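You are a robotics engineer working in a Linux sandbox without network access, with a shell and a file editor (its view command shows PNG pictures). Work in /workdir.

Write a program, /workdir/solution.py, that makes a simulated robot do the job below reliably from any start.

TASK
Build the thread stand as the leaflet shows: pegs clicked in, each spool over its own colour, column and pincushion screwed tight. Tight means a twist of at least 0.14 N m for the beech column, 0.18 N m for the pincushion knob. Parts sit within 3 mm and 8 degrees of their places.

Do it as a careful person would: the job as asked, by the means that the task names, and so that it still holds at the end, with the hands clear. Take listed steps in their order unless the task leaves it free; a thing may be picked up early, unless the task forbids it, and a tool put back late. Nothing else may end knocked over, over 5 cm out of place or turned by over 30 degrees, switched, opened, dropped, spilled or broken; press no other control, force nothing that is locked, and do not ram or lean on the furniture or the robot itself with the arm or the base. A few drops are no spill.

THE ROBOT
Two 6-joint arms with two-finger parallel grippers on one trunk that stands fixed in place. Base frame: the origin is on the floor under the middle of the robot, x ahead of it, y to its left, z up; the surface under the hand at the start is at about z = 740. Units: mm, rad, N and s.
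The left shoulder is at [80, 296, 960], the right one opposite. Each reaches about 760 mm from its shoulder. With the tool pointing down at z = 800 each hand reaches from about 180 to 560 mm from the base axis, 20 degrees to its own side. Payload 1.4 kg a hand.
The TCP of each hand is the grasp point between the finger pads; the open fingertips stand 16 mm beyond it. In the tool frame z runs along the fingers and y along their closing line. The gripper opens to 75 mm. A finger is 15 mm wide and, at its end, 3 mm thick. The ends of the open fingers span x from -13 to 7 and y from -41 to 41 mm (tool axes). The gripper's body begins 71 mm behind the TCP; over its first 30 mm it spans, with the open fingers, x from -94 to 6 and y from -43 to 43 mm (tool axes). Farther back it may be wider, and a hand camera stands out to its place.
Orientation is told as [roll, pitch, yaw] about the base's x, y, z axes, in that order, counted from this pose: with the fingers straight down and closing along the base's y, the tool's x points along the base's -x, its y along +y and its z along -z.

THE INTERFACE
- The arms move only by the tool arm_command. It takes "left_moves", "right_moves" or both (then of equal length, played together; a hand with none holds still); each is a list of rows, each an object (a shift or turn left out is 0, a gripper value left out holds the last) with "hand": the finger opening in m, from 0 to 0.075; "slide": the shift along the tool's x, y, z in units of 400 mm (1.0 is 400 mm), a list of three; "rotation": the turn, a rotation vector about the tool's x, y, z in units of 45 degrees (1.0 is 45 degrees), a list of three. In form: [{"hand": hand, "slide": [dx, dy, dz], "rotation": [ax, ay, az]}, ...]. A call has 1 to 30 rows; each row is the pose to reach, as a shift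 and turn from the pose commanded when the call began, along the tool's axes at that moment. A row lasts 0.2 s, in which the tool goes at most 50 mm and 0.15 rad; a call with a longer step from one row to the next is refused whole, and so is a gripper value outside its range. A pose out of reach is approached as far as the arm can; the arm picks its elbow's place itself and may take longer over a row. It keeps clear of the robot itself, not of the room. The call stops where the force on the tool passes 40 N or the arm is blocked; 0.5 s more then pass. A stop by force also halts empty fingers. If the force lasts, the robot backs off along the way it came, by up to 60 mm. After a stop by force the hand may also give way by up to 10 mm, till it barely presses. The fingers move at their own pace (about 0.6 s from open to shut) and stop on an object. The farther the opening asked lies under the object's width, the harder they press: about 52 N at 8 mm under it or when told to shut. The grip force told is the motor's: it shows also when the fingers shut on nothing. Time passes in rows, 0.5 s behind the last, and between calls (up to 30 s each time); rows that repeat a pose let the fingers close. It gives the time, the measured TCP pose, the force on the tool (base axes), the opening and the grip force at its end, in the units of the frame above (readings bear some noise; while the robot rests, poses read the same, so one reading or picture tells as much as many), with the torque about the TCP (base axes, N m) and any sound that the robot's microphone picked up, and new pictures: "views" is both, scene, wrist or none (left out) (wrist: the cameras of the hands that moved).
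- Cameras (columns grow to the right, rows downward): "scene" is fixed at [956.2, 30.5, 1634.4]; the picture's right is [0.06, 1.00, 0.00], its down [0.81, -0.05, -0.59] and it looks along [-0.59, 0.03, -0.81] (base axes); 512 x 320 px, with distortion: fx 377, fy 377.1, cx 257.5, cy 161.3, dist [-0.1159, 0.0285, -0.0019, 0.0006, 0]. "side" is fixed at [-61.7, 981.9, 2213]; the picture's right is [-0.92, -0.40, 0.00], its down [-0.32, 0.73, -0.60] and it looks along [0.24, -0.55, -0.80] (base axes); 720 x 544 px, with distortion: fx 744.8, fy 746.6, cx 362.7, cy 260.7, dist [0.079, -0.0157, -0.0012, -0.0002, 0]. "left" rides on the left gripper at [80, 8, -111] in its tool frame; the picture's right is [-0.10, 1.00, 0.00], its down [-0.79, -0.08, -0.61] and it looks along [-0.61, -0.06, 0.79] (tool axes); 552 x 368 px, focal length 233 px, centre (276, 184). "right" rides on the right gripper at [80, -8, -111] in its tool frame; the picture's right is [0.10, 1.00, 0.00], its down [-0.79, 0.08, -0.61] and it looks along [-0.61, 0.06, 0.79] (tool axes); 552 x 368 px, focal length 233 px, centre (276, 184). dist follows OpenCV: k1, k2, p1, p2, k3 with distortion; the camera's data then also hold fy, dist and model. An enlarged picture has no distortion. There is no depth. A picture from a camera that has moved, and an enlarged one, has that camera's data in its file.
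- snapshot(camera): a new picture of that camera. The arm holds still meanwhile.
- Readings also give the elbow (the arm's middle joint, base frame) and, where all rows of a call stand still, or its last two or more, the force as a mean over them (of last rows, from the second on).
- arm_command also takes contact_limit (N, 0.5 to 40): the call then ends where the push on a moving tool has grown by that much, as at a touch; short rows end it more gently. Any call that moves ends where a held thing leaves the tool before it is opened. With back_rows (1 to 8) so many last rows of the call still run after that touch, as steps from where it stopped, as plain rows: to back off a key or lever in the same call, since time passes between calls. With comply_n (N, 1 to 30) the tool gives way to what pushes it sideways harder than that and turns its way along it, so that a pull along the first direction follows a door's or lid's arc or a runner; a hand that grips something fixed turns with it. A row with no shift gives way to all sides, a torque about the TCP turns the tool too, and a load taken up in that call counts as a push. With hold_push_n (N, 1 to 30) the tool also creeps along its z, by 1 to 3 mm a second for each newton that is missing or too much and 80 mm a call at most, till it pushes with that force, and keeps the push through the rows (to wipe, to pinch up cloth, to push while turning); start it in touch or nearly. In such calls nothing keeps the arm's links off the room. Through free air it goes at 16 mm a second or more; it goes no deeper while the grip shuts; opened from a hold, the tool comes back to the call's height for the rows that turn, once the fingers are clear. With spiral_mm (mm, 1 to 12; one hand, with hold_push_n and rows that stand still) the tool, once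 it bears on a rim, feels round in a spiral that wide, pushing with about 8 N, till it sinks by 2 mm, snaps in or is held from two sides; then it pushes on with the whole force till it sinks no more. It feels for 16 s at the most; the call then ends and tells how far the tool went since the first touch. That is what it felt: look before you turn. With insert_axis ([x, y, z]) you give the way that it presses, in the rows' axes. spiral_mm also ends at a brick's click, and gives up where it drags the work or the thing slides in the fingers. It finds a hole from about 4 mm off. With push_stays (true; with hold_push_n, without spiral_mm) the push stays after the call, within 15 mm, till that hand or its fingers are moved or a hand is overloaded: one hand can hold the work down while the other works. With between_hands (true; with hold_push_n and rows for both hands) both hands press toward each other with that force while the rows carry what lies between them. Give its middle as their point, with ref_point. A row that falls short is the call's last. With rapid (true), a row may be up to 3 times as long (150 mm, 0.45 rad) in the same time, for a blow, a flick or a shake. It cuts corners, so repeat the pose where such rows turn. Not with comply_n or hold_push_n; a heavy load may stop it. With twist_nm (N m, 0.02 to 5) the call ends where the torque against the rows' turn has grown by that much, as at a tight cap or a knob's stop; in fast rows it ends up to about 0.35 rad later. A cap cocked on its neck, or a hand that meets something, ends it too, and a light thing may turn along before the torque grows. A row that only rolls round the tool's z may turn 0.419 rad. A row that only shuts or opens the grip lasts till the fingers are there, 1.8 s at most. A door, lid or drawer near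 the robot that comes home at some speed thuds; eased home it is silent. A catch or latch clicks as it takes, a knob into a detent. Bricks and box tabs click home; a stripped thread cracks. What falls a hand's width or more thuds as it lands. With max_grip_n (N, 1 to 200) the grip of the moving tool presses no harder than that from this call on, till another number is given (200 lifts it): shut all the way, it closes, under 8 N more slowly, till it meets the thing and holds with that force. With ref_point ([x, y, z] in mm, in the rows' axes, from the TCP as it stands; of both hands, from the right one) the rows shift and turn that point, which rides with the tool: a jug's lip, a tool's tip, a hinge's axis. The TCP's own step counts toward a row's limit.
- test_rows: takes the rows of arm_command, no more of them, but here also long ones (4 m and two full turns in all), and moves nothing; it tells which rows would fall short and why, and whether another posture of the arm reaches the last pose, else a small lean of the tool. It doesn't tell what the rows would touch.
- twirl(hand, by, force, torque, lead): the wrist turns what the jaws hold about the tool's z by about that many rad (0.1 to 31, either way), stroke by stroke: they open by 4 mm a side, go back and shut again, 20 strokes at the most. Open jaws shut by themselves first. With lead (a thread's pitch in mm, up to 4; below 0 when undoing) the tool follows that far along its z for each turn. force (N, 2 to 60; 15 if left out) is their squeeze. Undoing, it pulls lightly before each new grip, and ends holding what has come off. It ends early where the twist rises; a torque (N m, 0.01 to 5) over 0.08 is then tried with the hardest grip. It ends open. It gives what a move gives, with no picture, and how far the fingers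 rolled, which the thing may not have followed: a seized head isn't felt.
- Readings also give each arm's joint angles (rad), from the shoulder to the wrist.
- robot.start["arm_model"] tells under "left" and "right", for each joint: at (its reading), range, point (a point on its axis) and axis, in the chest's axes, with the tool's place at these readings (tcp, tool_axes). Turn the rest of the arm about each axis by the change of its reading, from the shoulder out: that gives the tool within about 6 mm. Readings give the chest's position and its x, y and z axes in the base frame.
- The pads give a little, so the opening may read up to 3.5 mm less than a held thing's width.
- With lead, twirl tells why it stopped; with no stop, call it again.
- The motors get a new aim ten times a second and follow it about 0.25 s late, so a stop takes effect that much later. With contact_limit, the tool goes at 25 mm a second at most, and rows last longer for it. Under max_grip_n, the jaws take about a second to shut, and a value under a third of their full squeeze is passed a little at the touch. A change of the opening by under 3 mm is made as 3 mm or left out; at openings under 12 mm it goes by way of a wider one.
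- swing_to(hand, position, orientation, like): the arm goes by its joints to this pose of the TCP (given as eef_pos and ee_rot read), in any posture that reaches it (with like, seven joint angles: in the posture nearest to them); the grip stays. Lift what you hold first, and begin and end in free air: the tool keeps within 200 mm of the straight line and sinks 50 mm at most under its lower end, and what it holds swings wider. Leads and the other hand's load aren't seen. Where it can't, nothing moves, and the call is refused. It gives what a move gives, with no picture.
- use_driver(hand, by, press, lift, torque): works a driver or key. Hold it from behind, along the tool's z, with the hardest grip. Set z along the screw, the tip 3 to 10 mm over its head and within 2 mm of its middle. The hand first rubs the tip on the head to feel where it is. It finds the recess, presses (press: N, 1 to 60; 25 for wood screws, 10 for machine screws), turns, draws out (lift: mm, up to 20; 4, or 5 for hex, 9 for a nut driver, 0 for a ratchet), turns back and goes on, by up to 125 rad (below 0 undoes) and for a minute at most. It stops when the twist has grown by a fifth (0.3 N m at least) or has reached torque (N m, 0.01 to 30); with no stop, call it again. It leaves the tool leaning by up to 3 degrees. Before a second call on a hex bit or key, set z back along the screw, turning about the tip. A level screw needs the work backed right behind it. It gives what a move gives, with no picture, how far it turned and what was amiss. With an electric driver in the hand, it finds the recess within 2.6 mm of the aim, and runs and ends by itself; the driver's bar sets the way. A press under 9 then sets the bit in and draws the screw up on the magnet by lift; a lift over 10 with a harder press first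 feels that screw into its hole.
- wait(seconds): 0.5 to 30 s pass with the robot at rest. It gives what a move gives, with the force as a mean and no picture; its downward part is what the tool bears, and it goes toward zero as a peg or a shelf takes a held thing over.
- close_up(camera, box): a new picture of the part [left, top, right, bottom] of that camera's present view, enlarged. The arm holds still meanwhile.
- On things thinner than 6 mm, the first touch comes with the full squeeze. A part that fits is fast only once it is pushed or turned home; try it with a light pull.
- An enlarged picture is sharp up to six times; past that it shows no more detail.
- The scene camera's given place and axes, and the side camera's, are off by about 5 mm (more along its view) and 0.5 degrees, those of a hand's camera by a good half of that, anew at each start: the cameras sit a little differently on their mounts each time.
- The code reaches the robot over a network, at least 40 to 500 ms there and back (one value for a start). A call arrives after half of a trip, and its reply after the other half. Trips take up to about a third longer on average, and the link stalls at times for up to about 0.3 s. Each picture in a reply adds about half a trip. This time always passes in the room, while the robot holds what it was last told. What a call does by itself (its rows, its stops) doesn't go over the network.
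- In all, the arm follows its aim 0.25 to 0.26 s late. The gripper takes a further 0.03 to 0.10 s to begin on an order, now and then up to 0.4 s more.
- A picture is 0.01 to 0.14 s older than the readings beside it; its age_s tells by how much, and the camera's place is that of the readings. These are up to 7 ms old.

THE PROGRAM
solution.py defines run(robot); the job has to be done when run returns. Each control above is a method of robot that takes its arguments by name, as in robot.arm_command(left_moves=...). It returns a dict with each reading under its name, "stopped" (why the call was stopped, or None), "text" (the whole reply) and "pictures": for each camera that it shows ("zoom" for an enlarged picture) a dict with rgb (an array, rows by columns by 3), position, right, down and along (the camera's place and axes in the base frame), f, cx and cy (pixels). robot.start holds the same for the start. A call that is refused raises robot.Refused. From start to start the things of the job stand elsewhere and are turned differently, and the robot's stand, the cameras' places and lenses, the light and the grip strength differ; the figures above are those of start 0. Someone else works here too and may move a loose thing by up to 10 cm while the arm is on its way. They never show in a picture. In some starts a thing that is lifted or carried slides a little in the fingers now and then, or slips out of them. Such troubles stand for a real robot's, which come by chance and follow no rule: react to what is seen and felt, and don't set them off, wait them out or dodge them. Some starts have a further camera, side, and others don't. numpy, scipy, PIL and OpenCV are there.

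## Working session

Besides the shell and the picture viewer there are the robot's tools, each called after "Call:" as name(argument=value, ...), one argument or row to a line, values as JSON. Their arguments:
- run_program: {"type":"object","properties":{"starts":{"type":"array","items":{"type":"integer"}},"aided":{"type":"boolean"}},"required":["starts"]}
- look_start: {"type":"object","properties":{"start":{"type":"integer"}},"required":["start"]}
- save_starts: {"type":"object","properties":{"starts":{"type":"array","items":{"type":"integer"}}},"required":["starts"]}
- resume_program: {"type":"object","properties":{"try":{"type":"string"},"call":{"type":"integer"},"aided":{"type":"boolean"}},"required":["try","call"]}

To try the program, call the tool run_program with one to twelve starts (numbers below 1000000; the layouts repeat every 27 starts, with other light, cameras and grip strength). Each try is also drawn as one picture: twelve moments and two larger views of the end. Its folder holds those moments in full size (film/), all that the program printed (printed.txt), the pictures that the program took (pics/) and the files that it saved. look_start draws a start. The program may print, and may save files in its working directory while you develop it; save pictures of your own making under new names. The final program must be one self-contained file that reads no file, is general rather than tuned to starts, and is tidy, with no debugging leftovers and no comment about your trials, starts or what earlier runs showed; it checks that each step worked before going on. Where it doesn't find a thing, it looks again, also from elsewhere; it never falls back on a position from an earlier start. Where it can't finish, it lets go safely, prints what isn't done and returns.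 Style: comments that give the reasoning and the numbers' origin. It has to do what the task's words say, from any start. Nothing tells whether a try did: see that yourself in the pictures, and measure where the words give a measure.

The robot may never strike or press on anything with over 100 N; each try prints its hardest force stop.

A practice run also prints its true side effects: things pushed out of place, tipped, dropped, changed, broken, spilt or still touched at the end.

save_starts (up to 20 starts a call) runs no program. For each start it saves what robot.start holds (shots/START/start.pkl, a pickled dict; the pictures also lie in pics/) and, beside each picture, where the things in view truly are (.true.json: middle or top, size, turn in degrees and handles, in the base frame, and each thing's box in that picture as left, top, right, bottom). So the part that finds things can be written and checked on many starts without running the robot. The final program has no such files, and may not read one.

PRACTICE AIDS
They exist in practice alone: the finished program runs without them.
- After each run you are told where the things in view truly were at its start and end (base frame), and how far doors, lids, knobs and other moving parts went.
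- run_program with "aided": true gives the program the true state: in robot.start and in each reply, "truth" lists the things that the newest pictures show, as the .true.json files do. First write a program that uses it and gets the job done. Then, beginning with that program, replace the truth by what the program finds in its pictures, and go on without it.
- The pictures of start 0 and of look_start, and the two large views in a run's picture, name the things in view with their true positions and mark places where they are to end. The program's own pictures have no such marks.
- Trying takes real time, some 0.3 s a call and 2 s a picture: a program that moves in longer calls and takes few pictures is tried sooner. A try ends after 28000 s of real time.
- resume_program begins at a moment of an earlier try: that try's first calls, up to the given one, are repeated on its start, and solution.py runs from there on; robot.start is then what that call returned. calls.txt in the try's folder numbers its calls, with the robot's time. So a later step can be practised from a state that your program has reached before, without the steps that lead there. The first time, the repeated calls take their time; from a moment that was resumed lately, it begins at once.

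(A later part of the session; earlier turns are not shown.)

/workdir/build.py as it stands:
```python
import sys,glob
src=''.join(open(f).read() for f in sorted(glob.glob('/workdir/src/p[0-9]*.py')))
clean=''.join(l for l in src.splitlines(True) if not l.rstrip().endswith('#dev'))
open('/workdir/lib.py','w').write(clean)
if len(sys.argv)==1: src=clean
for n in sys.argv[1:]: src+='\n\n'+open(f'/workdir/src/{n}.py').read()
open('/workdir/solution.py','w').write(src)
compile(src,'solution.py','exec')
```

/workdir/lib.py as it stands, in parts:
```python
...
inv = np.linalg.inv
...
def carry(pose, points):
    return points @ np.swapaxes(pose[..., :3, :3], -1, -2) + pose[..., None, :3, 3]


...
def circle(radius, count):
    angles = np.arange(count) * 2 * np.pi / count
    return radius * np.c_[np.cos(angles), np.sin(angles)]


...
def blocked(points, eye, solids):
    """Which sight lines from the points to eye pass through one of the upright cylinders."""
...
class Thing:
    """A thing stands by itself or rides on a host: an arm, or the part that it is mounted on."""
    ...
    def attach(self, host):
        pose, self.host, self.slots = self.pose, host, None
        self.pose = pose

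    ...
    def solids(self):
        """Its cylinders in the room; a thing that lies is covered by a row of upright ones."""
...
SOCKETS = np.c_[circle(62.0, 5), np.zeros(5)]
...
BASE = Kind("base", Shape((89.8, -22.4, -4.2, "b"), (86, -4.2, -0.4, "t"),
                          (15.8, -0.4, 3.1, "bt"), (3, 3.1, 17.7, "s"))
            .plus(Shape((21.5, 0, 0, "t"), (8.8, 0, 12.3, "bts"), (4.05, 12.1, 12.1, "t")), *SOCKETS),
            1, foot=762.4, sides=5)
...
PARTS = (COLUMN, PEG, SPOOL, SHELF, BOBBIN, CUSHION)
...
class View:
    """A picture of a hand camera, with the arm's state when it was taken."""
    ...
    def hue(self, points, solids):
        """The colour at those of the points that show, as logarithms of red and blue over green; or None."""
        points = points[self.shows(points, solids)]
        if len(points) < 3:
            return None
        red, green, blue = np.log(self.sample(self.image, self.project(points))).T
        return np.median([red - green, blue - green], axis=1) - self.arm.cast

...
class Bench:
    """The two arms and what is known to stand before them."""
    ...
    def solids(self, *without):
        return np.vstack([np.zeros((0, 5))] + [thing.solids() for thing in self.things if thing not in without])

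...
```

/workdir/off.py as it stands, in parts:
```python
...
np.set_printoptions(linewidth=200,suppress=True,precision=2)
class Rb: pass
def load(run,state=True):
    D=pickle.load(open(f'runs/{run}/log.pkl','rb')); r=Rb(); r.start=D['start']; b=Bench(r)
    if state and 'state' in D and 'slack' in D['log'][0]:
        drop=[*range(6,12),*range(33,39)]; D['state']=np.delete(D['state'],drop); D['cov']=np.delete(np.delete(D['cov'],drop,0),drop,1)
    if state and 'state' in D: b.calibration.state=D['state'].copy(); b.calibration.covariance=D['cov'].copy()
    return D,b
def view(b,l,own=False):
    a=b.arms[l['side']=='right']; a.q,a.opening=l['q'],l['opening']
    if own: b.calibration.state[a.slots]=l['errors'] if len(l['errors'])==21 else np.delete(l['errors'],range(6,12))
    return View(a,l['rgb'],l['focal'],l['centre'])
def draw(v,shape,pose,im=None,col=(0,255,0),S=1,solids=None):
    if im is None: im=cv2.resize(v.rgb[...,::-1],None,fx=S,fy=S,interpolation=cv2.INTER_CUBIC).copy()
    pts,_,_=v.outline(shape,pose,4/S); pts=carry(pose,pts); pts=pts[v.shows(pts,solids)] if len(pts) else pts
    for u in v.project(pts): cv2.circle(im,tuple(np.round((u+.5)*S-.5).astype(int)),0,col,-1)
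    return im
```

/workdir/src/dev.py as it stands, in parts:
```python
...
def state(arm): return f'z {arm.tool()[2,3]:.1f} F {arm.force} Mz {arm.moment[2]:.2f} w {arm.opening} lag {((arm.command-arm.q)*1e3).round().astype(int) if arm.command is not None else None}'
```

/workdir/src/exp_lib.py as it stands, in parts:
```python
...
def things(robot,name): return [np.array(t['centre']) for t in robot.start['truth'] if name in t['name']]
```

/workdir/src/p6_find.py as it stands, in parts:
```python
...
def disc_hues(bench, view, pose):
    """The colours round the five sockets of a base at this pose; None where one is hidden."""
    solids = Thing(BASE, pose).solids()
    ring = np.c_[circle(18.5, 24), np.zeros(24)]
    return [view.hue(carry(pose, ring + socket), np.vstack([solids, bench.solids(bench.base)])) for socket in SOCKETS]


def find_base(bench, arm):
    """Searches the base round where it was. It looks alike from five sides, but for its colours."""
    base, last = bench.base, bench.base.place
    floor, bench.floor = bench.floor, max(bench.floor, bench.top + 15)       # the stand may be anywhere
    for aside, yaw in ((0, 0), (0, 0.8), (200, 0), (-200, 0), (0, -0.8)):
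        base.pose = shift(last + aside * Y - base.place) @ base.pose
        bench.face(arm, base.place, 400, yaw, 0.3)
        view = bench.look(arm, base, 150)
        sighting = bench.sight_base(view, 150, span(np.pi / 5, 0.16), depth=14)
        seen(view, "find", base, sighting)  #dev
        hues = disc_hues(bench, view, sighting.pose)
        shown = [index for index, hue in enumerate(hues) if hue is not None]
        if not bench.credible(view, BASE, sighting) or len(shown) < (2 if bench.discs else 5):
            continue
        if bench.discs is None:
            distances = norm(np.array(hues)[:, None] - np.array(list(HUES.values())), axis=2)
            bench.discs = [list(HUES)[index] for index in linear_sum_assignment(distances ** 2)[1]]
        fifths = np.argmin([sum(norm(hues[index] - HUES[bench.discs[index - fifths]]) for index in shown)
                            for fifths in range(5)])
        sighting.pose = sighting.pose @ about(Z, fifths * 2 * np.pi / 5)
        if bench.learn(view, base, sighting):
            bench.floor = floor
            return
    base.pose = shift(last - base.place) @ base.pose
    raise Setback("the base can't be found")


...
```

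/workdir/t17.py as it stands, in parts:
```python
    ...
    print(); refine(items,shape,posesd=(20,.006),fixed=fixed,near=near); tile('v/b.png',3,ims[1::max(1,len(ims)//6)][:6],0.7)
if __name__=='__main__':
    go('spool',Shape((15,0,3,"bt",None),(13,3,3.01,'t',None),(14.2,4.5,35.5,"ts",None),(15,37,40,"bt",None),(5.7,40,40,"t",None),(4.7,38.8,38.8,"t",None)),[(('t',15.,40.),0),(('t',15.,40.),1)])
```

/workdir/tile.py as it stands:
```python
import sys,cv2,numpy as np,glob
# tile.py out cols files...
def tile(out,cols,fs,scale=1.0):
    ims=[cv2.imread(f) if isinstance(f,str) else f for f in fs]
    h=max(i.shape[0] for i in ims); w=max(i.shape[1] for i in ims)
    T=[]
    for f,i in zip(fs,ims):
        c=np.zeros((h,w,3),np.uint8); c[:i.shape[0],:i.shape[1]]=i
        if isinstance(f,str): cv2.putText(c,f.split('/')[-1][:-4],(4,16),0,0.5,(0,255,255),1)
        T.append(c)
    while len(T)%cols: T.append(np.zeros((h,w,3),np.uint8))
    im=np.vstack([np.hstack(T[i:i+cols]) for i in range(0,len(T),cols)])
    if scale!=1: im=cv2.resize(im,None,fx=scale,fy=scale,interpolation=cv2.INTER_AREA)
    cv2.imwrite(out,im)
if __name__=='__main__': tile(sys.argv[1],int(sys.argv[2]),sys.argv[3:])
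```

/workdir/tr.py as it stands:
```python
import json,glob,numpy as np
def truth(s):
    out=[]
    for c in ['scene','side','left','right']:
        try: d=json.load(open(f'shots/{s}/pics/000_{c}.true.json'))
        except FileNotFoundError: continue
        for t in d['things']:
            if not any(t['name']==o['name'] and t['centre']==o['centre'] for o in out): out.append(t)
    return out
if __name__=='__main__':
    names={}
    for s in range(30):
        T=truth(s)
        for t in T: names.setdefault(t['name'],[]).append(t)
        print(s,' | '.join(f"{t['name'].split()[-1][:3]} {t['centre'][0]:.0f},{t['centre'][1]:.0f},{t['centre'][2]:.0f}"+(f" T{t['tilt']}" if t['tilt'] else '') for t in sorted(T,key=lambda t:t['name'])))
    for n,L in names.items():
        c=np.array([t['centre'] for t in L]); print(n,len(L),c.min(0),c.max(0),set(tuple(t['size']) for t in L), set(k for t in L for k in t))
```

```bash
cd /workdir
(python3 mock.py $(seq 1 2 26) > v/mock1.txt 2>&1 &) ; python3 mock.py $(seq 2 2 26) > v/mock2.txt 2>&1; sleep 20; cat v/mock1.txt v/mock2.txt | sort -n | cut -c1-600
```

```text
1 t=1120 calls 367 cpu 16 n17 coL20 (0.0) [L10:171] peR40 (0.5) peL20 (0.4) peL20 (0.4) peL0 (0.3) peL0 (0.2) spR30 (0.7) spR30 (0.2) spL20 (0.3) spR20 (0.0) spR20 (0.0) shL20 (0.0) boR40 (1.4) boR30 (1.6) boR20 (1.5) piR30 (0.1) [L20:140] <The thread stand is built.>
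2 t=1044 calls 341 cpu 15 n17 coL30 (0.0) [L30:130] peR40 (0.4) peL30 (0.4) peL20 (0.5) peL-10 (0.6) peL0 (0.4) spL40 (0.0) spR40 (0.0) spR30 (0.0) spR20 (0.0) spR20 (0.0) shL30 (0.0) boL30 (1.6) boR30 (1.6) boR20 (1.5) piR30 (0.1) [L30:110] <The thread stand is built.>
3 t=1068 calls 357 cpu 17 n17 coL20 (0.0) [L20:150] peR40 (0.5) peL30 (0.4) peL20 (0.3) peL0 (0.4) peL0 (0.3) spR30 (1.4) spR30 (0.0) spR30 (0.0) spR10 (0.3) spR10 (0.1) shL20 (0.2) boR30 (1.5) boR30 (1.5) boR20 (1.5) piR20 (0.5) [R30:130] <The thread stand is built.>
4 t=1127 calls 370 cpu 20 n17 coL10 (0.0) [L0:171] peL0 (0.2) peL0 (0.2) peL0 (0.1) peL0 (0.1) peL0 (0.1) spR30 (0.0) spR30 (0.0) spR10 (0.0) spR10 (0.0) spR10 (0.0) shL0 (0.0) boL20 (1.5) boR20 (1.5) boL20 (1.5) piR20 (0.1) [R10:171] <The thread stand is built.>
5 t=1117 calls 374 cpu 17 n17 coL20 (0.0) [L0:171] peL-10 (0.6) peL10 (0.3) peL0 (0.2) peL0 (0.2) peL0 (0.2) spR20 (0.0) spR20 (0.0) spR20 (0.0) spR10 (0.0) spR10 (0.0) shL20 (0.0) boR20 (1.5) boR20 (1.5) boR40 (1.4) piR20 (0.2) [R10:171] <The thread stand is built.>
6 t=1099 calls 365 cpu 19 n17 coL10 (0.0) [L0:171] peL-10 (0.6) peL10 (0.3) peL0 (0.2) peL0 (0.2) peL0 (0.2) spR20 (0.0) spR10 (0.0) spR10 (0.0) spR0 (0.1) spR0 (0.1) shL10 (0.0) boR10 (1.3) boR10 (1.3) boR0 (1.2) piR10 (0.2) [R0:171] <The thread stand is built.>
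7 t=1088 calls 364 cpu 20 n17 coL0 (0.0) [L0:171] peL0 (0.3) peL0 (0.2) peL0 (0.2) peL0 (0.2) peL0 (0.1) spL20 (0.0) spR10 (0.0) spR20 (0.0) spR10 (0.0) spR0 (0.1) shL10 (0.0) boR10 (1.4) boR10 (1.3) boR10 (1.3) piR10 (0.3) [R10:171] <The thread stand is built.>
8 t=1135 calls 379 cpu 15 n17 coL30 (0.0) [R10:171] peL40 (0.3) peR20 (0.4) peR40 (0.3) peL20 (0.4) peL20 (0.4) spR30 (0.0) spR20 (0.3) spR20 (0.0) spR10 (0.1) spR10 (0.0) shL40 (0.0) boR30 (1.5) boR20 (1.5) boR10 (1.4) piR20 (0.1) [R20:150] <The thread stand is built.>
9 t=1110 calls 373 cpu 22 n17 coL0 (0.0) [L0:171] peL0 (0.2) peL0 (0.2) peL0 (0.1) peL0 (0.1) peL0 (0.1) spL30 (0.0) spR20 (0.0) spR10 (0.1) spR10 (0.1) spR10 (0.0) shL0 (0.0) boL0 (1.0) boL10 (1.3) boR10 (1.3) piR20 (0.1) [R10:171] <The thread stand is built.>
10 t=1114 calls 364 cpu 20 n17 coL30 (0.0) [L10:171] peR30 (0.5) peL20 (0.6) peL-10 (0.7) peL0 (0.3) peL0 (0.3) spR20 (0.0) spR10 (0.0) spR10 (0.0) spR0 (0.1) spR0 (0.1) shL30 (0.0) boR10 (1.3) boR20 (1.5) boR-50 REST boR0 (1.1) piR10 (0.1) [R0:171] <The thread stand is built.>
11 t=1137 calls 374 cpu 17 n17 coL30 (0.0) [L0:171] peL0 (0.3) peL0 (0.3) peL0 (0.2) peL0 (0.2) peL0 (0.1) spR40 (0.2) spL40 (0.0) spR20 (0.0) spL20 (0.0) spR20 (0.0) shL20 (0.0) boL30 (1.5) boR30 (1.6) boR30 (1.5) piR30 (0.1) [L0:171] <The thread stand is built.>
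12 t=1110 calls 371 cpu 20 n17 coL0 (0.0) [L0:171] peL0 (0.2) peL0 (0.2) peL0 (0.2) peL0 (0.1) peL0 (0.1) spR10 (0.0) spR10 (0.0) spR0 (0.0) spR0 (0.0) spR0 (0.0) shL10 (0.0) boR0 (1.2) boR0 (1.1) boR0 (1.0) piR10 (0.1) [R0:171] <The thread stand is built.>
13 t=1111 calls 366 cpu 21 n17 coL0 (0.0) [L0:171] peL10 (0.3) peL0 (0.4) peL0 (0.3) peL0 (0.2) peL0 (0.2) spR20 (0.0) spR20 (0.0) spR0 (0.2) spR10 (0.0) spR0 (0.1) shL10 (0.0) boR20 (1.5) boR0 (1.5) boR0 (1.3) piR10 (0.1) [R10:171] <The thread stand is built.>
14 t=1099 calls 366 cpu 20 n17 coL20 (0.0) [L0:171] peL0 (0.3) peL0 (0.3) peL0 (0.3) peL0 (0.2) peL0 (0.1) spL40 (0.0) spR30 (0.0) spR20 (0.1) spR20 (0.0) spL10 (0.0) shL10 (0.0) boL10 (1.3) boL0 (1.2) boR30 (1.9) piR30 (0.1) [L0:171] <The thread stand is built.>
15 t=1139 calls 376 cpu 16 n17 coL30 (0.0) [L0:171] peL-10 (0.6) peL0 (0.3) peL0 (0.3) peL0 (0.2) peL0 (0.2) spL40 (0.0) spR30 (0.7) spR40 (2.8) spL30 (0.0) spR20 (0.0) shL20 (0.0) boR40 (1.4) boR40 (1.4) boR20 (2.0) piR30 (0.1) [L0:171] <The thread stand is built.>
16 t=1129 calls 372 cpu 19 n17 coL0 (0.0) [L0:171] peL0 (0.2) peL0 (0.2) peL0 (0.1) peL0 (0.1) peL0 (0.1) spR20 (0.1) spL30 (0.0) spR20 (0.0) spL20 (0.0) spL0 (0.0) shL10 (0.0) boL0 (1.3) boR30 (1.5) boR20 (1.5) piR30 (0.1) [L0:171] <The thread stand is built.>
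17 t=847 calls 276 cpu 20 n17 coL30 (0.0) [L10:171] peL20 (0.3) peL20 (0.3) peL0 (0.3) peL0 (0.3) peL0 (0.2) spR0 (0.0) spR0 (0.1) spR0 (0.0) spR0 (0.0) spR0 (0.0) shL20 (0.0) boR0 (1.1) boR0 (1.1) <Setback: no way is found to bring the bobbin to its place.> <Setback: no way is found to bring the bobbin to its place.> <Setback: no way is found to bring the bobbin to its place.> <Setback: no way is found to bring the bobbin to its place.> <Setback: no way is found to bring the bobbin to its place.> <Setback: no way is found to bring the bobbin to its place.> <Setback: no way is found to bring t
18 t=1116 calls 369 cpu 13 n17 coL30 (0.0) [L0:171] peL0 (0.4) peL0 (0.3) peL0 (0.2) peL0 (0.2) peL0 (0.1) spL40 (0.0) spR30 (0.0) spL30 (0.0) spR20 (0.0) spR20 (0.0) shL20 (0.0) boL10 (1.3) boR30 (1.6) boR20 (1.5) piR30 (0.1) [L0:171] <The thread stand is built.>
19 t=1100 calls 367 cpu 15 n17 coL10 (0.0) [L10:171] peL20 (0.5) peL20 (0.4) peL10 (0.3) peL0 (0.2) peL0 (0.2) spR20 (0.0) spR10 (0.3) spR10 (0.0) spR0 (0.1) spR0 (0.1) shL20 (0.0) boR10 (1.5) boR10 (1.3) boR10 (1.3) piR10 (0.2) [R10:171] <The thread stand is built.>
20 t=1108 calls 370 cpu 12 n17 coL20 (0.0) [L10:171] peL20 (0.4) peL-10 (0.6) peL10 (0.3) peL0 (0.3) peL0 (0.2) spR30 (0.0) spR20 (0.6) spR20 (0.0) spR10 (0.1) spR10 (0.0) shL20 (0.0) boR20 (1.8) boR20 (1.5) boR40 (1.4) piR20 (0.2) [L10:171] <The thread stand is built.>
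21 t=994 calls 328 cpu 12 n17 coL20 (0.0) [L20:110] peR40 (0.4) peL30 (0.4) peL30 (0.4) peL10 (0.3) peL0 (0.4) spR30 (0.0) spR30 (0.0) spR20 (0.0) spR10 (0.1) [R20:119] TURN51 spR30 (0.6) shL30 (0.0) boR30 (1.5) boR30 (1.5) boR20 (1.5) piR30 (0.1) [R30:119] <The thread stand is built.>
22 t=1122 calls 365 cpu 13 n17 coL20 (0.1) [R10:171] peL30 (0.4) peR30 (0.4) peL30 (0.4) peL10 (0.3) peL0 (0.4) spR30 (0.0) spR20 (0.3) spR20 (0.0) spR10 (0.1) spR10 (0.0) shL30 (0.0) boR20 (1.6) boR20 (1.5) boR10 (1.3) piR20 (0.1) [R20:150] <The thread stand is built.>
23 t=1117 calls 366 cpu 14 n17 coL10 (0.0) [L0:171] peL20 (0.4) peL10 (0.3) peL0 (0.3) peL0 (0.2) peL0 (0.2) spR10 (0.3) spL10 (0.0) spR10 (0.2) spR0 (0.1) spR0 (0.1) shL10 (0.1) boR20 (1.5) boR10 (1.5) boR10 (1.3) piR-10 (0.7) [R10:171] <The thread stand is built.>
24 t=1116 calls 377 cpu 13 n17 coL10 (0.0) [L10:171] peL20 (0.6) peL20 (0.4) peL10 (0.5) peL0 (0.2) peL0 (0.2) spR30 (0.0) spR20 (0.3) spR20 (0.1) spR20 (0.0) spR10 (0.0) shL20 (0.0) boL30 (1.5) boR20 (1.5) boR10 (1.4) piR20 (0.2) [L10:171] <The thread stand is built.>
25 t=1109 calls 370 cpu 16 n17 coL30 (0.0) [L10:171] peL30 (2.0) peL20 (0.4) peL20 (0.3) peL0 (0.3) peL0 (0.2) spR40 (0.0) spL30 (0.0) spR30 (0.1) spR20 (0.0) spR20 (0.0) shL20 (0.0) boL30 (1.5) boR40 (1.4) boR20 (1.6) piR30 (0.1) [L20:140] <The thread stand is built.>
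26 t=1088 calls 359 cpu 14 n17 coL30 (0.0) [L0:171] peL0 (0.2) peL0 (0.1) peL0 (0.1) peL0 (0.1) peL0 (0.1) spR20 (0.0) spR20 (0.0) spR10 (0.0) spR10 (0.0) spR0 (0.1) shL0 (0.1) boR10 (1.8) boR10 (1.3) boR40 (1.4) piR10 (0.2) [R10:171] <The thread stand is built.>
```

```bash
cd /workdir && python3 build.py dev
```

```text
(no output)
```

Call:
run_program(
  starts=[0,12,5,20],
  aided=true,
)

```text
start 0: the program ran to its end; ended at 409 s after 152 calls; force stops 0; side effects: none; picture: runs/018_start0/film.png
truly, at the start (base frame, mm): thread stand base middle [443.0, 81.0, 760.0], turned 92.0 degrees; cotton spool middle [465.0, -230.0, 764.0], turned 163.0 degrees; cotton spool middle [432.0, -152.0, 764.0], turned 121.0 degrees; cotton spool middle [553.0, -238.0, 764.0], turned 16.0 degrees; cotton spool middle [560.0, -296.0, 764.0], turned -127.0 degrees; cotton spool middle [348.0, -185.0, 764.0], turned 80.0 degrees; bobbin shelf middle [536.0, 305.0, 757.0], turned -68.0 degrees; pink bobbin middle [386.0, -108.0, 758.0], turned -173.0 degrees; pink bobbin middle [416.0, -326.0, 750.0], turned -180.0 degrees; pink bobbin middle [334.0, -301.0, 750.0], turned -86.0 degrees; beech column middle [547.0, 435.0, 796.0], turned -88.0 degrees; spool peg middle [347.0, 435.0, 780.0], turned -88.0 degrees; spool peg middle [349.0, 350.0, 780.0], turned -88.0 degrees; spool peg middle [352.0, 265.0, 780.0], turned -88.0 degrees; spool peg middle [428.0, 397.0, 780.0], turned -88.0 degrees; spool peg middle [431.0, 307.0, 780.0], turned -88.0 degrees
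truly, at the end (base frame, mm): thread stand base middle [443.0, 81.0, 760.0], turned 92.0 degrees; cotton spool middle [465.0, -230.0, 764.0], turned 163.0 degrees; cotton spool middle [432.0, -152.0, 764.0], turned 121.0 degrees; cotton spool middle [553.0, -238.0, 764.0], turned 16.0 degrees; cotton spool middle [560.0, -296.0, 764.0], turned -127.0 degrees; cotton spool middle [348.0, -185.0, 764.0], turned 80.0 degrees; bobbin shelf middle [536.0, 305.0, 757.0], turned -68.0 degrees; pink bobbin middle [386.0, -108.0, 758.0], turned -173.0 degrees; pink bobbin middle [416.0, -326.0, 750.0], turned -180.0 degrees; pink bobbin middle [334.0, -301.0, 750.0], turned -86.0 degrees; beech column middle [547.0, 435.0, 796.0], turned -88.0 degrees; spool peg middle [347.0, 435.0, 780.0], turned -88.0 degrees; spool peg middle [349.0, 350.0, 780.0], turned -88.0 degrees; spool peg middle [352.0, 265.0, 780.0], turned -88.0 degrees; spool peg middle [428.0, 397.0, 780.0], turned -88.0 degrees; spool peg middle [431.0, 307.0, 780.0], turned -88.0 degrees
Setback: the base can't be found.
Setback: the base can't be found.
Setback: the base can't be found.
Setback: the base can't be found.
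Setback: the base can't be found.
Setback: the base can't be found.
Setback: the base can't be found.
Setback: the base can't be found.
Setback: the base can't be found.
Setback: the base can't be found.
Setback: the base can't be found.
Setback: the base can't be found.
Setback: the base can't be found.
Setback: the base can't be found.
Not done: column, peg, peg, peg, peg, peg, red spool, yellow spool, green spool, blue spool, white spool, shelf, bobbin, bobbin, bobbin, pincushion.

start 12: the program ran to its end; ended at 431 s after 149 calls; force stops 0; side effects: none; picture: runs/018_start12/film.png
truly, at the start (base frame, mm): thread stand base middle [321.0, -3.0, 760.0], turned -36.0 degrees; cotton spool middle [280.0, -239.0, 764.0], turned -87.0 degrees; cotton spool middle [325.0, -196.0, 764.0], turned -28.0 degrees; cotton spool middle [380.0, -353.0, 764.0], turned -167.0 degrees; cotton spool middle [471.0, -300.0, 764.0], turned -60.0 degrees; cotton spool middle [319.0, -359.0, 764.0], turned 41.0 degrees; bobbin shelf middle [479.0, 259.0, 757.0], turned -70.0 degrees; pink bobbin middle [209.0, -212.0, 750.0], turned 175.0 degrees; pink bobbin middle [339.0, -299.0, 750.0], turned -127.0 degrees; pink bobbin middle [373.0, -247.0, 750.0], turned -168.0 degrees; beech column middle [493.0, 389.0, 796.0], turned -90.0 degrees; spool peg middle [293.0, 393.0, 780.0], turned -90.0 degrees; spool peg middle [294.0, 308.0, 780.0], turned -90.0 degrees; spool peg middle [294.0, 223.0, 780.0], turned -90.0 degrees; spool peg middle [373.0, 353.0, 780.0], turned -90.0 degrees; spool peg middle [374.0, 263.0, 780.0], turned -90.0 degrees
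truly, at the end (base frame, mm): thread stand base middle [321.0, -3.0, 760.0], turned -36.0 degrees; cotton spool middle [280.0, -239.0, 764.0], turned -87.0 degrees; cotton spool middle [325.0, -196.0, 764.0], turned -28.0 degrees; cotton spool middle [380.0, -353.0, 764.0], turned -167.0 degrees; cotton spool middle [471.0, -300.0, 764.0], turned -60.0 degrees; cotton spool middle [319.0, -359.0, 764.0], turned 41.0 degrees; bobbin shelf middle [479.0, 259.0, 757.0], turned -70.0 degrees; pink bobbin middle [209.0, -212.0, 750.0], turned 175.0 degrees; pink bobbin middle [339.0, -299.0, 750.0], turned -127.0 degrees; pink bobbin middle [373.0, -247.0, 750.0], turned -168.0 degrees; beech column middle [493.0, 389.0, 796.0], turned -90.0 degrees; spool peg middle [293.0, 393.0, 780.0], turned -90.0 degrees; spool peg middle [294.0, 308.0, 780.0], turned -90.0 degrees; spool peg middle [294.0, 223.0, 780.0], turned -90.0 degrees; spool peg middle [373.0, 353.0, 780.0], turned -90.0 degrees; spool peg middle [374.0, 263.0, 780.0], turned -90.0 degrees
Setback: the base can't be found.
Setback: the base can't be found.
Setback: the base can't be found.
Setback: the base can't be found.
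Setback: the base can't be found.
Setback: the base can't be found.
Setback: the base can't be found.
Setback: the base can't be found.
Setback: the base can't be found.
Setback: the base can't be found.
Setback: the base can't be found.
Setback: the base can't be found.
Setback: the base can't be found.
Setback: the base can't be found.
Not done: column, peg, peg, peg, peg, peg, red spool, yellow spool, green spool, blue spool, white spool, shelf, bobbin, bobbin, bobbin, pincushion.

start 5: the program ran to its end; ended at 429 s after 145 calls; force stops 0; side effects: none; picture: runs/018_start5/film.png
truly, at the start (base frame, mm): thread stand base middle [422.0, 17.0, 760.0], turned 168.0 degrees; cotton spool middle [547.0, -296.0, 764.0], turned 139.0 degrees; cotton spool middle [405.0, -127.0, 760.0], turned 122.0 degrees; cotton spool middle [439.0, -379.0, 764.0], turned -35.0 degrees; cotton spool middle [591.0, -361.0, 764.0], turned 129.0 degrees; cotton spool middle [390.0, -310.0, 764.0], turned -77.0 degrees; bobbin shelf middle [596.0, 273.0, 757.0], turned -69.0 degrees; pink bobbin middle [623.0, -52.0, 746.0], turned -4.0 degrees; pink bobbin middle [498.0, -281.0, 750.0], turned -67.0 degrees; pink bobbin middle [532.0, -240.0, 750.0], turned 113.0 degrees; beech column middle [610.0, 403.0, 796.0], turned -89.0 degrees; spool peg middle [410.0, 405.0, 780.0], turned -89.0 degrees; spool peg middle [411.0, 320.0, 780.0], turned -89.0 degrees; spool peg middle [412.0, 235.0, 780.0], turned -89.0 degrees; spool peg middle [490.0, 366.0, 780.0], turned -89.0 degrees; spool peg middle [491.0, 276.0, 780.0], turned -89.0 degrees
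truly, at the end (base frame, mm): thread stand base middle [422.0, 17.0, 760.0], turned 168.0 degrees; cotton spool middle [547.0, -296.0, 764.0], turned 139.0 degrees; cotton spool middle [405.0, -127.0, 760.0], turned 122.0 degrees; cotton spool middle [439.0, -379.0, 764.0], turned -35.0 degrees; cotton spool middle [591.0, -361.0, 764.0], turned 129.0 degrees; cotton spool middle [390.0, -310.0, 764.0], turned -77.0 degrees; bobbin shelf middle [596.0, 273.0, 757.0], turned -69.0 degrees; pink bobbin middle [623.0, -52.0, 746.0], turned -4.0 degrees; pink bobbin middle [498.0, -281.0, 750.0], turned -67.0 degrees; pink bobbin middle [532.0, -240.0, 750.0], turned 113.0 degrees; beech column middle [610.0, 403.0, 796.0], turned -89.0 degrees; spool peg middle [410.0, 405.0, 780.0], turned -89.0 degrees; spool peg middle [411.0, 320.0, 780.0], turned -89.0 degrees; spool peg middle [412.0, 235.0, 780.0], turned -89.0 degrees; spool peg middle [490.0, 366.0, 780.0], turned -89.0 degrees; spool peg middle [491.0, 276.0, 780.0], turned -89.0 degrees
Setback: the base can't be found.
Setback: the base can't be found.
Setback: the base can't be found.
Setback: the base can't be found.
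Setback: the base can't be found.
Setback: the base can't be found.
Setback: the base can't be found.
Setback: the base can't be found.
Setback: the base can't be found.
Setback: the base can't be found.
Setback: the base can't be found.
Setback: the base can't be found.
Setback: the base can't be found.
Setback: the base can't be found.
Not done: column, peg, peg, peg, peg, peg, red spool, yellow spool, green spool, blue spool, white spool, shelf, bobbin, bobbin, bobbin, pincushion.

start 20: the program ran to its end; ended at 455 s after 149 calls; force stops 0; side effects: none; picture: runs/018_start20/film.png
truly, at the start (base frame, mm): thread stand base middle [457.0, 24.0, 760.0], turned 64.0 degrees; cotton spool middle [523.0, -229.0, 764.0], turned -42.0 degrees; cotton spool middle [434.0, -203.0, 764.0], turned 147.0 degrees; cotton spool middle [460.0, -263.0, 764.0], turned -154.0 degrees; cotton spool middle [435.0, -316.0, 764.0], turned -72.0 degrees; cotton spool middle [371.0, -339.0, 764.0], turned -131.0 degrees; bobbin shelf middle [582.0, 279.0, 757.0], turned -65.0 degrees; pink bobbin middle [657.0, -39.0, 746.0], turned 93.0 degrees; pink bobbin middle [537.0, -362.0, 750.0], turned -104.0 degrees; pink bobbin middle [569.0, -250.0, 750.0], turned -67.0 degrees; beech column middle [585.0, 409.0, 796.0], turned -85.0 degrees; spool peg middle [385.0, 396.0, 780.0], turned -85.0 degrees; spool peg middle [393.0, 311.0, 780.0], turned -85.0 degrees; spool peg middle [401.0, 227.0, 780.0], turned -85.0 degrees; spool peg middle [469.0, 363.0, 780.0], turned -85.0 degrees; spool peg middle [477.0, 274.0, 780.0], turned -85.0 degrees
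truly, at the end (base frame, mm): thread stand base middle [457.0, 24.0, 760.0], turned 64.0 degrees; cotton spool middle [523.0, -229.0, 764.0], turned -42.0 degrees; cotton spool middle [434.0, -203.0, 764.0], turned 147.0 degrees; cotton spool middle [460.0, -263.0, 764.0], turned -154.0 degrees; cotton spool middle [435.0, -316.0, 764.0], turned -72.0 degrees; cotton spool middle [371.0, -339.0, 764.0], turned -131.0 degrees; bobbin shelf middle [582.0, 279.0, 757.0], turned -65.0 degrees; pink bobbin middle [657.0, -39.0, 746.0], turned 93.0 degrees; pink bobbin middle [537.0, -362.0, 750.0], turned -104.0 degrees; pink bobbin middle [569.0, -250.0, 750.0], turned -67.0 degrees; beech column middle [585.0, 409.0, 796.0], turned -85.0 degrees; spool peg middle [385.0, 396.0, 780.0], turned -85.0 degrees; spool peg middle [393.0, 311.0, 780.0], turned -85.0 degrees; spool peg middle [401.0, 227.0, 780.0], turned -85.0 degrees; spool peg middle [469.0, 363.0, 780.0], turned -85.0 degrees; spool peg middle [477.0, 274.0, 780.0], turned -85.0 degrees
Setback: the base can't be found.
Setback: the base can't be found.
Setback: the base can't be found.
Setback: the base can't be found.
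Setback: the base can't be found.
Setback: the base can't be found.
Setback: the base can't be found.
Setback: the base can't be found.
Setback: the base can't be found.
Setback: the base can't be found.
Setback: the base can't be found.
Setback: the base can't be found.
Setback: the base can't be found.
Setback: the base can't be found.
Not done: column, peg, peg, peg, peg, peg, red spool, yellow spool, green spool, blue spool, white spool, shelf, bobbin, bobbin, bobbin, pincushion.
```

```bash
cd /workdir && head -8 runs/018_start0/notes.txt; head -5 runs/018_start12/notes.txt; tail -1 runs/018_start0/notes.txt; cat > vw.py <<'E'
"""vw.py RUN n n ... : draws logged views with the fitted model (green) and the expected one (red)"""
import sys,pickle
from off import *
KINDS={k.name:k for k in (BASE,*PARTS)}
def read(run):
    f=open(f'runs/{run}/views.pkl','rb'); start=pickle.load(f); L={}
    while True:
        try: l=pickle.load(f)
        except Exception: break
        L[l['n']]=l
    r=Rb(); r.start=start; return Bench(r),L
def restore(b,l):
    """the view and the bench's things as they were; returns view, thing"""
    a=b.arms[l['side']=='right']; a.q,a.opening,a.cast=l['q'],l['opening'],l['cast']; b.calibration.state[a.slots]=l['errors']
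    b.things=[]; it=None
    for name,colour,pose,mounted,this in l['things']:
        t=Thing(KINDS[name],pose,colour)
        if name=='base': b.base=t
        if mounted: t.attach(b.base)
        b.things.append(t)
        if this: it=t
    return View(a,cv2.imdecode(l['jpg'],1),l['focal'],l['centre']),it
def picture(b,l,marks=True):
    v,t=restore(b,l); im=v.rgb[...,::-1].copy()
    if l['kind'] and marks:
        sh=KINDS[l['kind']].shape
        if l['tag']!='find': draw(v,sh,l['before'],im,(0,0,255))
        draw(v,sh,l['pose'],im)
    cv2.putText(im,'%d %s %s %s'%(l['n'],l['tag'],l['kind'],l['support'] and round(l['support'],2)),(4,16),0,.55,(0,255,255),1)
    return im
if __name__=='__main__':
    ims=[]; marks='-r' not in sys.argv
    for a in sys.argv[1:]:
        if 'start' in a: b,L=read(a)
        elif a[0]!='-': ims.append(picture(b,L[int(a)],marks))
    tile('v/m.png',min(3,len(ims)) if len(ims)!=4 else 2,ims); print(ims[0].shape)
E
python3 vw.py 018_start0 1 2 018_start12 1 2
```

```text
     #1 find base sup 0.72 cov 1.00 [12.6 65.4 -9.1] [-1.9  1.9  2.5] T(443 81 760 y92 t0)
     #2 find base sup 0.72 cov 1.00 [ 6.8 72.6 -7.2] [-1.2  2.2  2.6] T(443 81 760 y92 t0)
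     #3 find base sup 0.82 cov 0.61 [  17.5 -137.6   -0.6] [-2.3  1.6  2.5] T(443 81 760 y92 t0)
     #4 find base sup 0.14 cov 0.98 [ 60.8 -69.9   9.7] [-4.8  2.3  7. ] T(443 81 760 y92 t0)
     #5 find base sup 0.75 cov 1.00 [11.7 59.4 -6.7] [-2.5  1.8  2.7] T(443 81 760 y92 t0)
SETBACK the base can't be found call 13 t=34 real 33
     #6 find base sup 0.72 cov 1.00 [ 11.3  64.3 -10.2] [-2.   1.9  2.6] T(443 81 760 y92 t0)
     #7 find base sup 0.72 cov 1.00 [ 7.2 72.5 -7.3] [-1.2  2.2  2.5] T(443 81 760 y92 t0)
     #1 find base sup 0.78 cov 0.83 [-100.1   10.7    6.7] [ 1.3 -2.7 17.9] T(321 -3 760 y-36 t0)
     #2 find base sup 0.71 cov 1.00 [-96.3   6.9   2.8] [ 1.2 -2.6 18. ] T(321 -3 760 y-36 t0)
     #3 find base sup 0.17 cov 0.97 [106.4  85.9 -17. ] [ -2.1   0.  -18.7] T(321 -3 760 y-36 t0)
     #4 find base sup 0.26 cov 0.86 [-98.1 101.5   5.4] [  0.4  -2.8 -18.8] T(321 -3 760 y-36 t0)
     #5 find base sup 0.81 cov 0.61 [-103.8   13.8    6.8] [ 2.1 -2.4 17.8] T(321 -3 760 y-36 t0)
END call 152 t=409 real 437Traceback (most recent call last):
  File "/workdir/vw.py", line 34, in <module>
    if 'start' in a: b,L=read(a)
                         ~~~~^^^
  File "/workdir/vw.py", line 11, in read
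    r=Rb(); r.start=start; return Bench(r),L
                                  ~~~~~^^^
  File "/workdir/lib.py", line 956, in __init__
    self.Refused = robot.Refused
                   ^^^^^^^^^^^^^
AttributeError: 'Rb' object has no attribute 'Refused'
```

View /workdir/v/m.png

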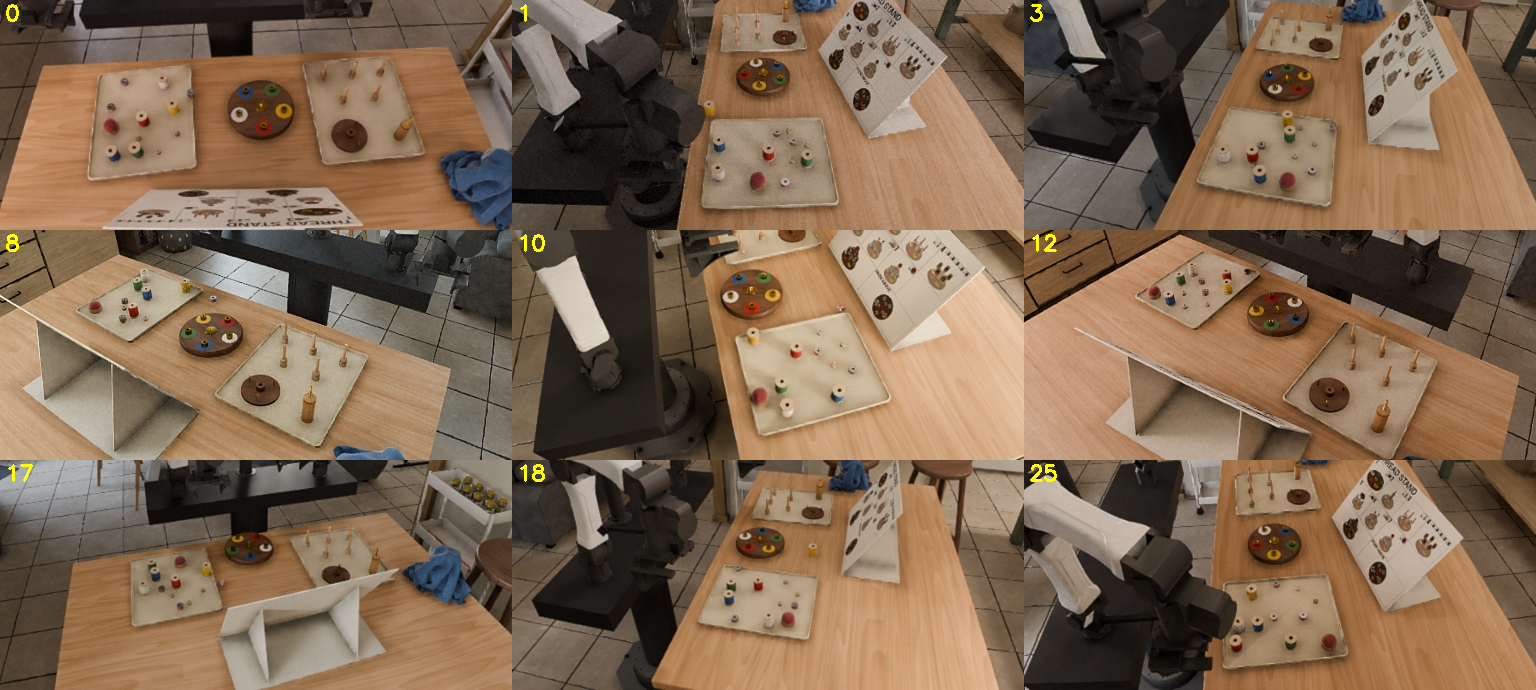

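```bash
cd /workdir && sed -i 's/^class Rb: pass/class Rb: Refused=Exception/' off.py && python3 - <<'E'
from vw import *
b,L=read('018_start0'); v,t=restore(b,L[1]); print(disc_hues(b,v,L[1]['pose']))
E
python3 - <<'E'
p='/workdir/src/p6_find.py'; s=open(p).read()
old=s[s.index("    solids = Thing(BASE, pose).solids()"):s.index("def find_base")]
new='''    eye, solids = carry(inv(pose), view.eye[None])[0], bench.solids(bench.base)
    rings = np.c_[circle(18.5, 24), np.zeros(24)] + SOCKETS[:, None]
    return [view.hue(carry(pose, ring[~blocked(ring, eye, BASE.shape.solids)]), solids) for ring in rings]


'''
s=s.replace(old,new); open(p,'w').write(s)
E
python3 build.py dev; python3 - <<'E'
from vw import *
for r in ('018_start0','018_start12','018_start5','018_start20'):
    b,L=read(r); v,t=restore(b,L[1]); print(np.array(disc_hues(b,v,L[1]['pose'])).tolist().__repr__()[:0], [h.round(2) for h in disc_hues(b,v,L[1]['pose'])])
E
```

```text
[None, None, array([-0.22, -0.42]), array([-0.24,  0.26]), array([ 0.08, -0.06])]
 [array([ 1.  , -0.43]), array([ 0.27, -1.3 ]), array([-0.22, -0.42]), array([-0.24,  0.26]), array([ 0.08, -0.06])]
 [array([-0.24, -0.45]), array([-0.29,  0.27]), array([ 0.03, -0.05]), array([ 1.16, -0.63]), array([ 0.26, -1.54])]
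 [array([ 0.04, -0.05]), array([ 0.9 , -0.33]), array([ 0.24, -1.47]), array([-0.24, -0.39]), array([-0.22,  0.25])]
 [array([ 0.88, -0.33]), array([ 0.33, -1.23]), array([-0.16, -0.47]), array([-0.15,  0.2 ]), array([ 0.14, -0.11])]
```

Call:
run_program(
  starts=[0,12,20],
  aided=true,
)

```text
start 0: the program ran to its end; ended at 2164 s after 1352 calls; force stops 0; side effects: none; picture: runs/019_start0/film.png
truly, at the start (base frame, mm): thread stand base middle [443.0, 81.0, 760.0], turned 92.0 degrees; cotton spool middle [465.0, -230.0, 764.0], turned 163.0 degrees; cotton spool middle [432.0, -152.0, 764.0], turned 121.0 degrees; cotton spool middle [553.0, -238.0, 764.0], turned 16.0 degrees; cotton spool middle [560.0, -296.0, 764.0], turned -127.0 degrees; cotton spool middle [348.0, -185.0, 764.0], turned 80.0 degrees; bobbin shelf middle [536.0, 305.0, 757.0], turned -68.0 degrees; pink bobbin middle [386.0, -108.0, 758.0], turned -173.0 degrees; pink bobbin middle [416.0, -326.0, 750.0], turned -180.0 degrees; pink bobbin middle [334.0, -301.0, 750.0], turned -86.0 degrees; beech column middle [547.0, 435.0, 796.0], turned -88.0 degrees; spool peg middle [347.0, 435.0, 780.0], turned -88.0 degrees; spool peg middle [349.0, 350.0, 780.0], turned -88.0 degrees; spool peg middle [352.0, 265.0, 780.0], turned -88.0 degrees; spool peg middle [428.0, 397.0, 780.0], turned -88.0 degrees; spool peg middle [431.0, 307.0, 780.0], turned -88.0 degrees
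truly, at the end (base frame, mm): thread stand base middle [443.0, 81.0, 760.0], turned 92.0 degrees; cotton spool middle [465.0, -230.0, 764.0], turned 163.0 degrees; cotton spool middle [432.0, -152.0, 764.0], turned 121.0 degrees; cotton spool middle [553.0, -238.0, 764.0], turned 16.0 degrees; cotton spool middle [560.0, -296.0, 764.0], turned -127.0 degrees; cotton spool middle [348.0, -185.0, 764.0], turned 80.0 degrees; bobbin shelf middle [536.0, 305.0, 757.0], turned -68.0 degrees; pink bobbin middle [386.0, -108.0, 758.0], turned -173.0 degrees; pink bobbin middle [416.0, -326.0, 750.0], turned -180.0 degrees; pink bobbin middle [334.0, -301.0, 750.0], turned -86.0 degrees; beech column middle [443.0, 81.0, 818.0], turned -131.0 degrees; spool peg middle [505.0, 80.0, 798.0], turned 131.0 degrees; spool peg middle [349.0, 350.0, 780.0], turned -88.0 degrees; spool peg middle [563.0, 405.0, 751.0], turned -176.0 degrees; spool peg middle [428.0, 397.0, 780.0], turned -89.0 degrees; spool peg middle [431.0, 307.0, 780.0], turned -88.0 degrees
Setback: the column is tight but not down.
The column is on.
Setback: the fingers didn't get the peg.
Setback: the fingers didn't get the peg.
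Setback: the peg doesn't go on.
Setback: the peg doesn't go on.
Setback: the peg doesn't show in the fingers.
Setback: the peg doesn't show in the fingers.
Setback: the peg doesn't go on.
Setback: the peg doesn't go on.
Setback: the peg doesn't show in the fingers.
Setback: the peg doesn't go on.
The peg isn't where it was expected; looking for it.
Setback: the peg has turned up elsewhere.
Setback: the peg doesn't show in the fingers.
Setback: the peg doesn't show in the fingers.
The peg isn't where it was expected; looking for it.
Setback: the peg has turned up elsewhere.
Not done: peg, peg, peg, peg, peg, red spool, yellow spool, green spool, blue spool, white spool, shelf, bobbin, bobbin, bobbin, pincushion.

start 12: the program ran to its end; ended at 6676 s after 2466 calls; force stops 0; side effects: none; picture: runs/019_start12/film.png
truly, at the start (base frame, mm): thread stand base middle [321.0, -3.0, 760.0], turned -36.0 degrees; cotton spool middle [280.0, -239.0, 764.0], turned -87.0 degrees; cotton spool middle [325.0, -196.0, 764.0], turned -28.0 degrees; cotton spool middle [380.0, -353.0, 764.0], turned -167.0 degrees; cotton spool middle [471.0, -300.0, 764.0], turned -60.0 degrees; cotton spool middle [319.0, -359.0, 764.0], turned 41.0 degrees; bobbin shelf middle [479.0, 259.0, 757.0], turned -70.0 degrees; pink bobbin middle [209.0, -212.0, 750.0], turned 175.0 degrees; pink bobbin middle [339.0, -299.0, 750.0], turned -127.0 degrees; pink bobbin middle [373.0, -247.0, 750.0], turned -168.0 degrees; beech column middle [493.0, 389.0, 796.0], turned -90.0 degrees; spool peg middle [293.0, 393.0, 780.0], turned -90.0 degrees; spool peg middle [294.0, 308.0, 780.0], turned -90.0 degrees; spool peg middle [294.0, 223.0, 780.0], turned -90.0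 degrees; spool peg middle [373.0, 353.0, 780.0], turned -90.0 degrees; spool peg middle [374.0, 263.0, 780.0], turned -90.0 degrees
truly, at the end (base frame, mm): thread stand base middle [321.0, -3.0, 760.0], turned -36.0 degrees; cotton spool middle [285.0, -52.0, 803.0], turned -58.0 degrees; cotton spool middle [358.0, -53.0, 803.0], turned -27.0 degrees; cotton spool middle [380.0, 16.0, 803.0], turned -112.0 degrees; cotton spool middle [321.0, 60.0, 804.0], turned -9.0 degrees; cotton spool middle [261.0, 15.0, 803.0], turned 140.0 degrees; bobbin shelf middle [321.0, -4.0, 849.0], turned -109.0 degrees; pink bobbin middle [209.0, -212.0, 750.0], turned 175.0 degrees; pink bobbin middle [314.0, 30.0, 861.0], turned 0.0 degrees; pink bobbin middle [315.0, 31.0, 849.0], turned -60.0 degrees; beech column middle [321.0, -3.0, 818.0], turned 149.0 degrees; spool peg middle [358.0, -53.0, 798.0], turned -178.0 degrees; spool peg middle [321.0, 59.0, 798.0], turned -114.0 degrees; spool peg middle [380.0, 17.0, 798.0], turned -108.0 degrees; spool peg middle [285.0, -53.0, 798.0], turned -165.0 degrees; spool peg middle [262.0, 16.0, 798.0], turned -171.0 degrees
The column is on.
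Setback: the peg doesn't go on.
Setback: the peg doesn't go on.
Setback: the peg doesn't go on.
Setback: the peg doesn't go on.
Setback: the peg doesn't go on.
Setback: the peg doesn't go on.
Setback: the peg doesn't go on.
The peg is on.
The peg is on.
The peg is on.
The peg is on.
The peg is on.
The red spool is on.
The green spool is on.
The white spool is on.
The yellow spool is on.
The blue spool is on.
The shelf is on.
The bobbin isn't where it was expected; looking for it.
Setback: the right hand can't get a view of [ 192. -213.  750.].
The bobbin is on.
Setback: the right hand can't get a view of [ 193. -214.  749.].
Setback: the right hand can't get a view of [ 192. -212.  749.].
Setback: the right hand can't get a view of [ 192. -212.  749.].
Setback: the right hand can't get a view of [ 192. -213.  750.].
Setback: the right hand can't get a view of [ 192. -212.  749.].
Setback: the right hand can't get a view of [ 192. -213.  750.].
Setback: the right hand can't get a view of [ 193. -212.  750.].
Setback: the right hand can't get a view of [ 193. -212.  749.].
Setback: the right hand can't get a view of [ 192. -212.  749.].
Setback: the right hand can't get a view of [ 191. -212.  750.].
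Setback: the right hand can't get a view of [ 192. -212.  750.].
Setback: the right hand can't get a view of [ 192. -212.  750.].
Setback: no bobbin can be found.
Setback: the right hand can't get a view of [ 191. -211.  749.].
Not done: bobbin, bobbin, pincushion.

start 20: the program ran to its end; ended at 5073 s after 1399 calls; force stops 0; side effects: none; picture: runs/019_start20/film.png
truly, at the start (base frame, mm): thread stand base middle [457.0, 24.0, 760.0], turned 64.0 degrees; cotton spool middle [523.0, -229.0, 764.0], turned -42.0 degrees; cotton spool middle [434.0, -203.0, 764.0], turned 147.0 degrees; cotton spool middle [460.0, -263.0, 764.0], turned -154.0 degrees; cotton spool middle [435.0, -316.0, 764.0], turned -72.0 degrees; cotton spool middle [371.0, -339.0, 764.0], turned -131.0 degrees; bobbin shelf middle [582.0, 279.0, 757.0], turned -65.0 degrees; pink bobbin middle [657.0, -39.0, 746.0], turned 93.0 degrees; pink bobbin middle [537.0, -362.0, 750.0], turned -104.0 degrees; pink bobbin middle [569.0, -250.0, 750.0], turned -67.0 degrees; beech column middle [585.0, 409.0, 796.0], turned -85.0 degrees; spool peg middle [385.0, 396.0, 780.0], turned -85.0 degrees; spool peg middle [393.0, 311.0, 780.0], turned -85.0 degrees; spool peg middle [401.0, 227.0, 780.0], turned -85.0 degrees; spool peg middle [469.0, 363.0, 780.0], turned -85.0 degrees; spool peg middle [477.0, 274.0, 780.0], turned -85.0 degrees
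truly, at the end (base frame, mm): thread stand base middle [456.0, 24.0, 760.0], turned 64.0 degrees; cotton spool middle [511.0, -3.0, 803.0], turned -33.0 degrees; cotton spool middle [516.0, 39.0, 782.0], turned 170.0 degrees; cotton spool middle [426.0, 78.0, 803.0], turned -129.0 degrees; cotton spool middle [396.0, 13.0, 803.0], turned -62.0 degrees; cotton spool middle [447.0, -38.0, 803.0], turned -123.0 degrees; bobbin shelf middle [582.0, 279.0, 757.0], turned -65.0 degrees; pink bobbin middle [657.0, -39.0, 746.0], turned 93.0 degrees; pink bobbin middle [537.0, -362.0, 750.0], turned -104.0 degrees; pink bobbin middle [569.0, -250.0, 750.0], turned -67.0 degrees; beech column middle [456.0, 24.0, 818.0], turned -135.0 degrees; spool peg middle [426.0, 78.0, 798.0], turned -101.0 degrees; spool peg middle [395.0, 12.0, 798.0], turned 180.0 degrees; spool peg middle [448.0, -38.0, 798.0], turned -102.0 degrees; spool peg middle [512.0, -3.0, 798.0], turned -144.0 degrees; spool peg middle [499.0, 69.0, 798.0], turned -9.0 degrees
Setback: the column is tight but not down.
The column is on.
The peg is on.
The peg is on.
The base isn't where it was expected; looking for it.
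Setback: the base has been found again.
The peg is on.
The peg is on.
The peg is on.
The base isn't where it was expected; looking for it.
Setback: the base has been found again.
The yellow spool isn't where it was expected; looking for it.
Setback: no yellow spool can be found.
The red spool is on.
The green spool is on.
The white spool is on.
The blue spool is on.
Setback: no yellow spool can be found.
Setback: no yellow spool can be found.
Setback: no yellow spool can be found.
Setback: no yellow spool can be found.
Setback: no yellow spool can be found.
Setback: no yellow spool can be found.
Setback: no yellow spool can be found.
Setback: no yellow spool can be found.
Setback: no yellow spool can be found.
Setback: no yellow spool can be found.
Setback: no yellow spool can be found.
Setback: no yellow spool can be found.
Setback: no yellow spool can be found.
Setback: no yellow spool can be found.
Not done: yellow spool, shelf, bobbin, bobbin, bobbin, pincushion.
```

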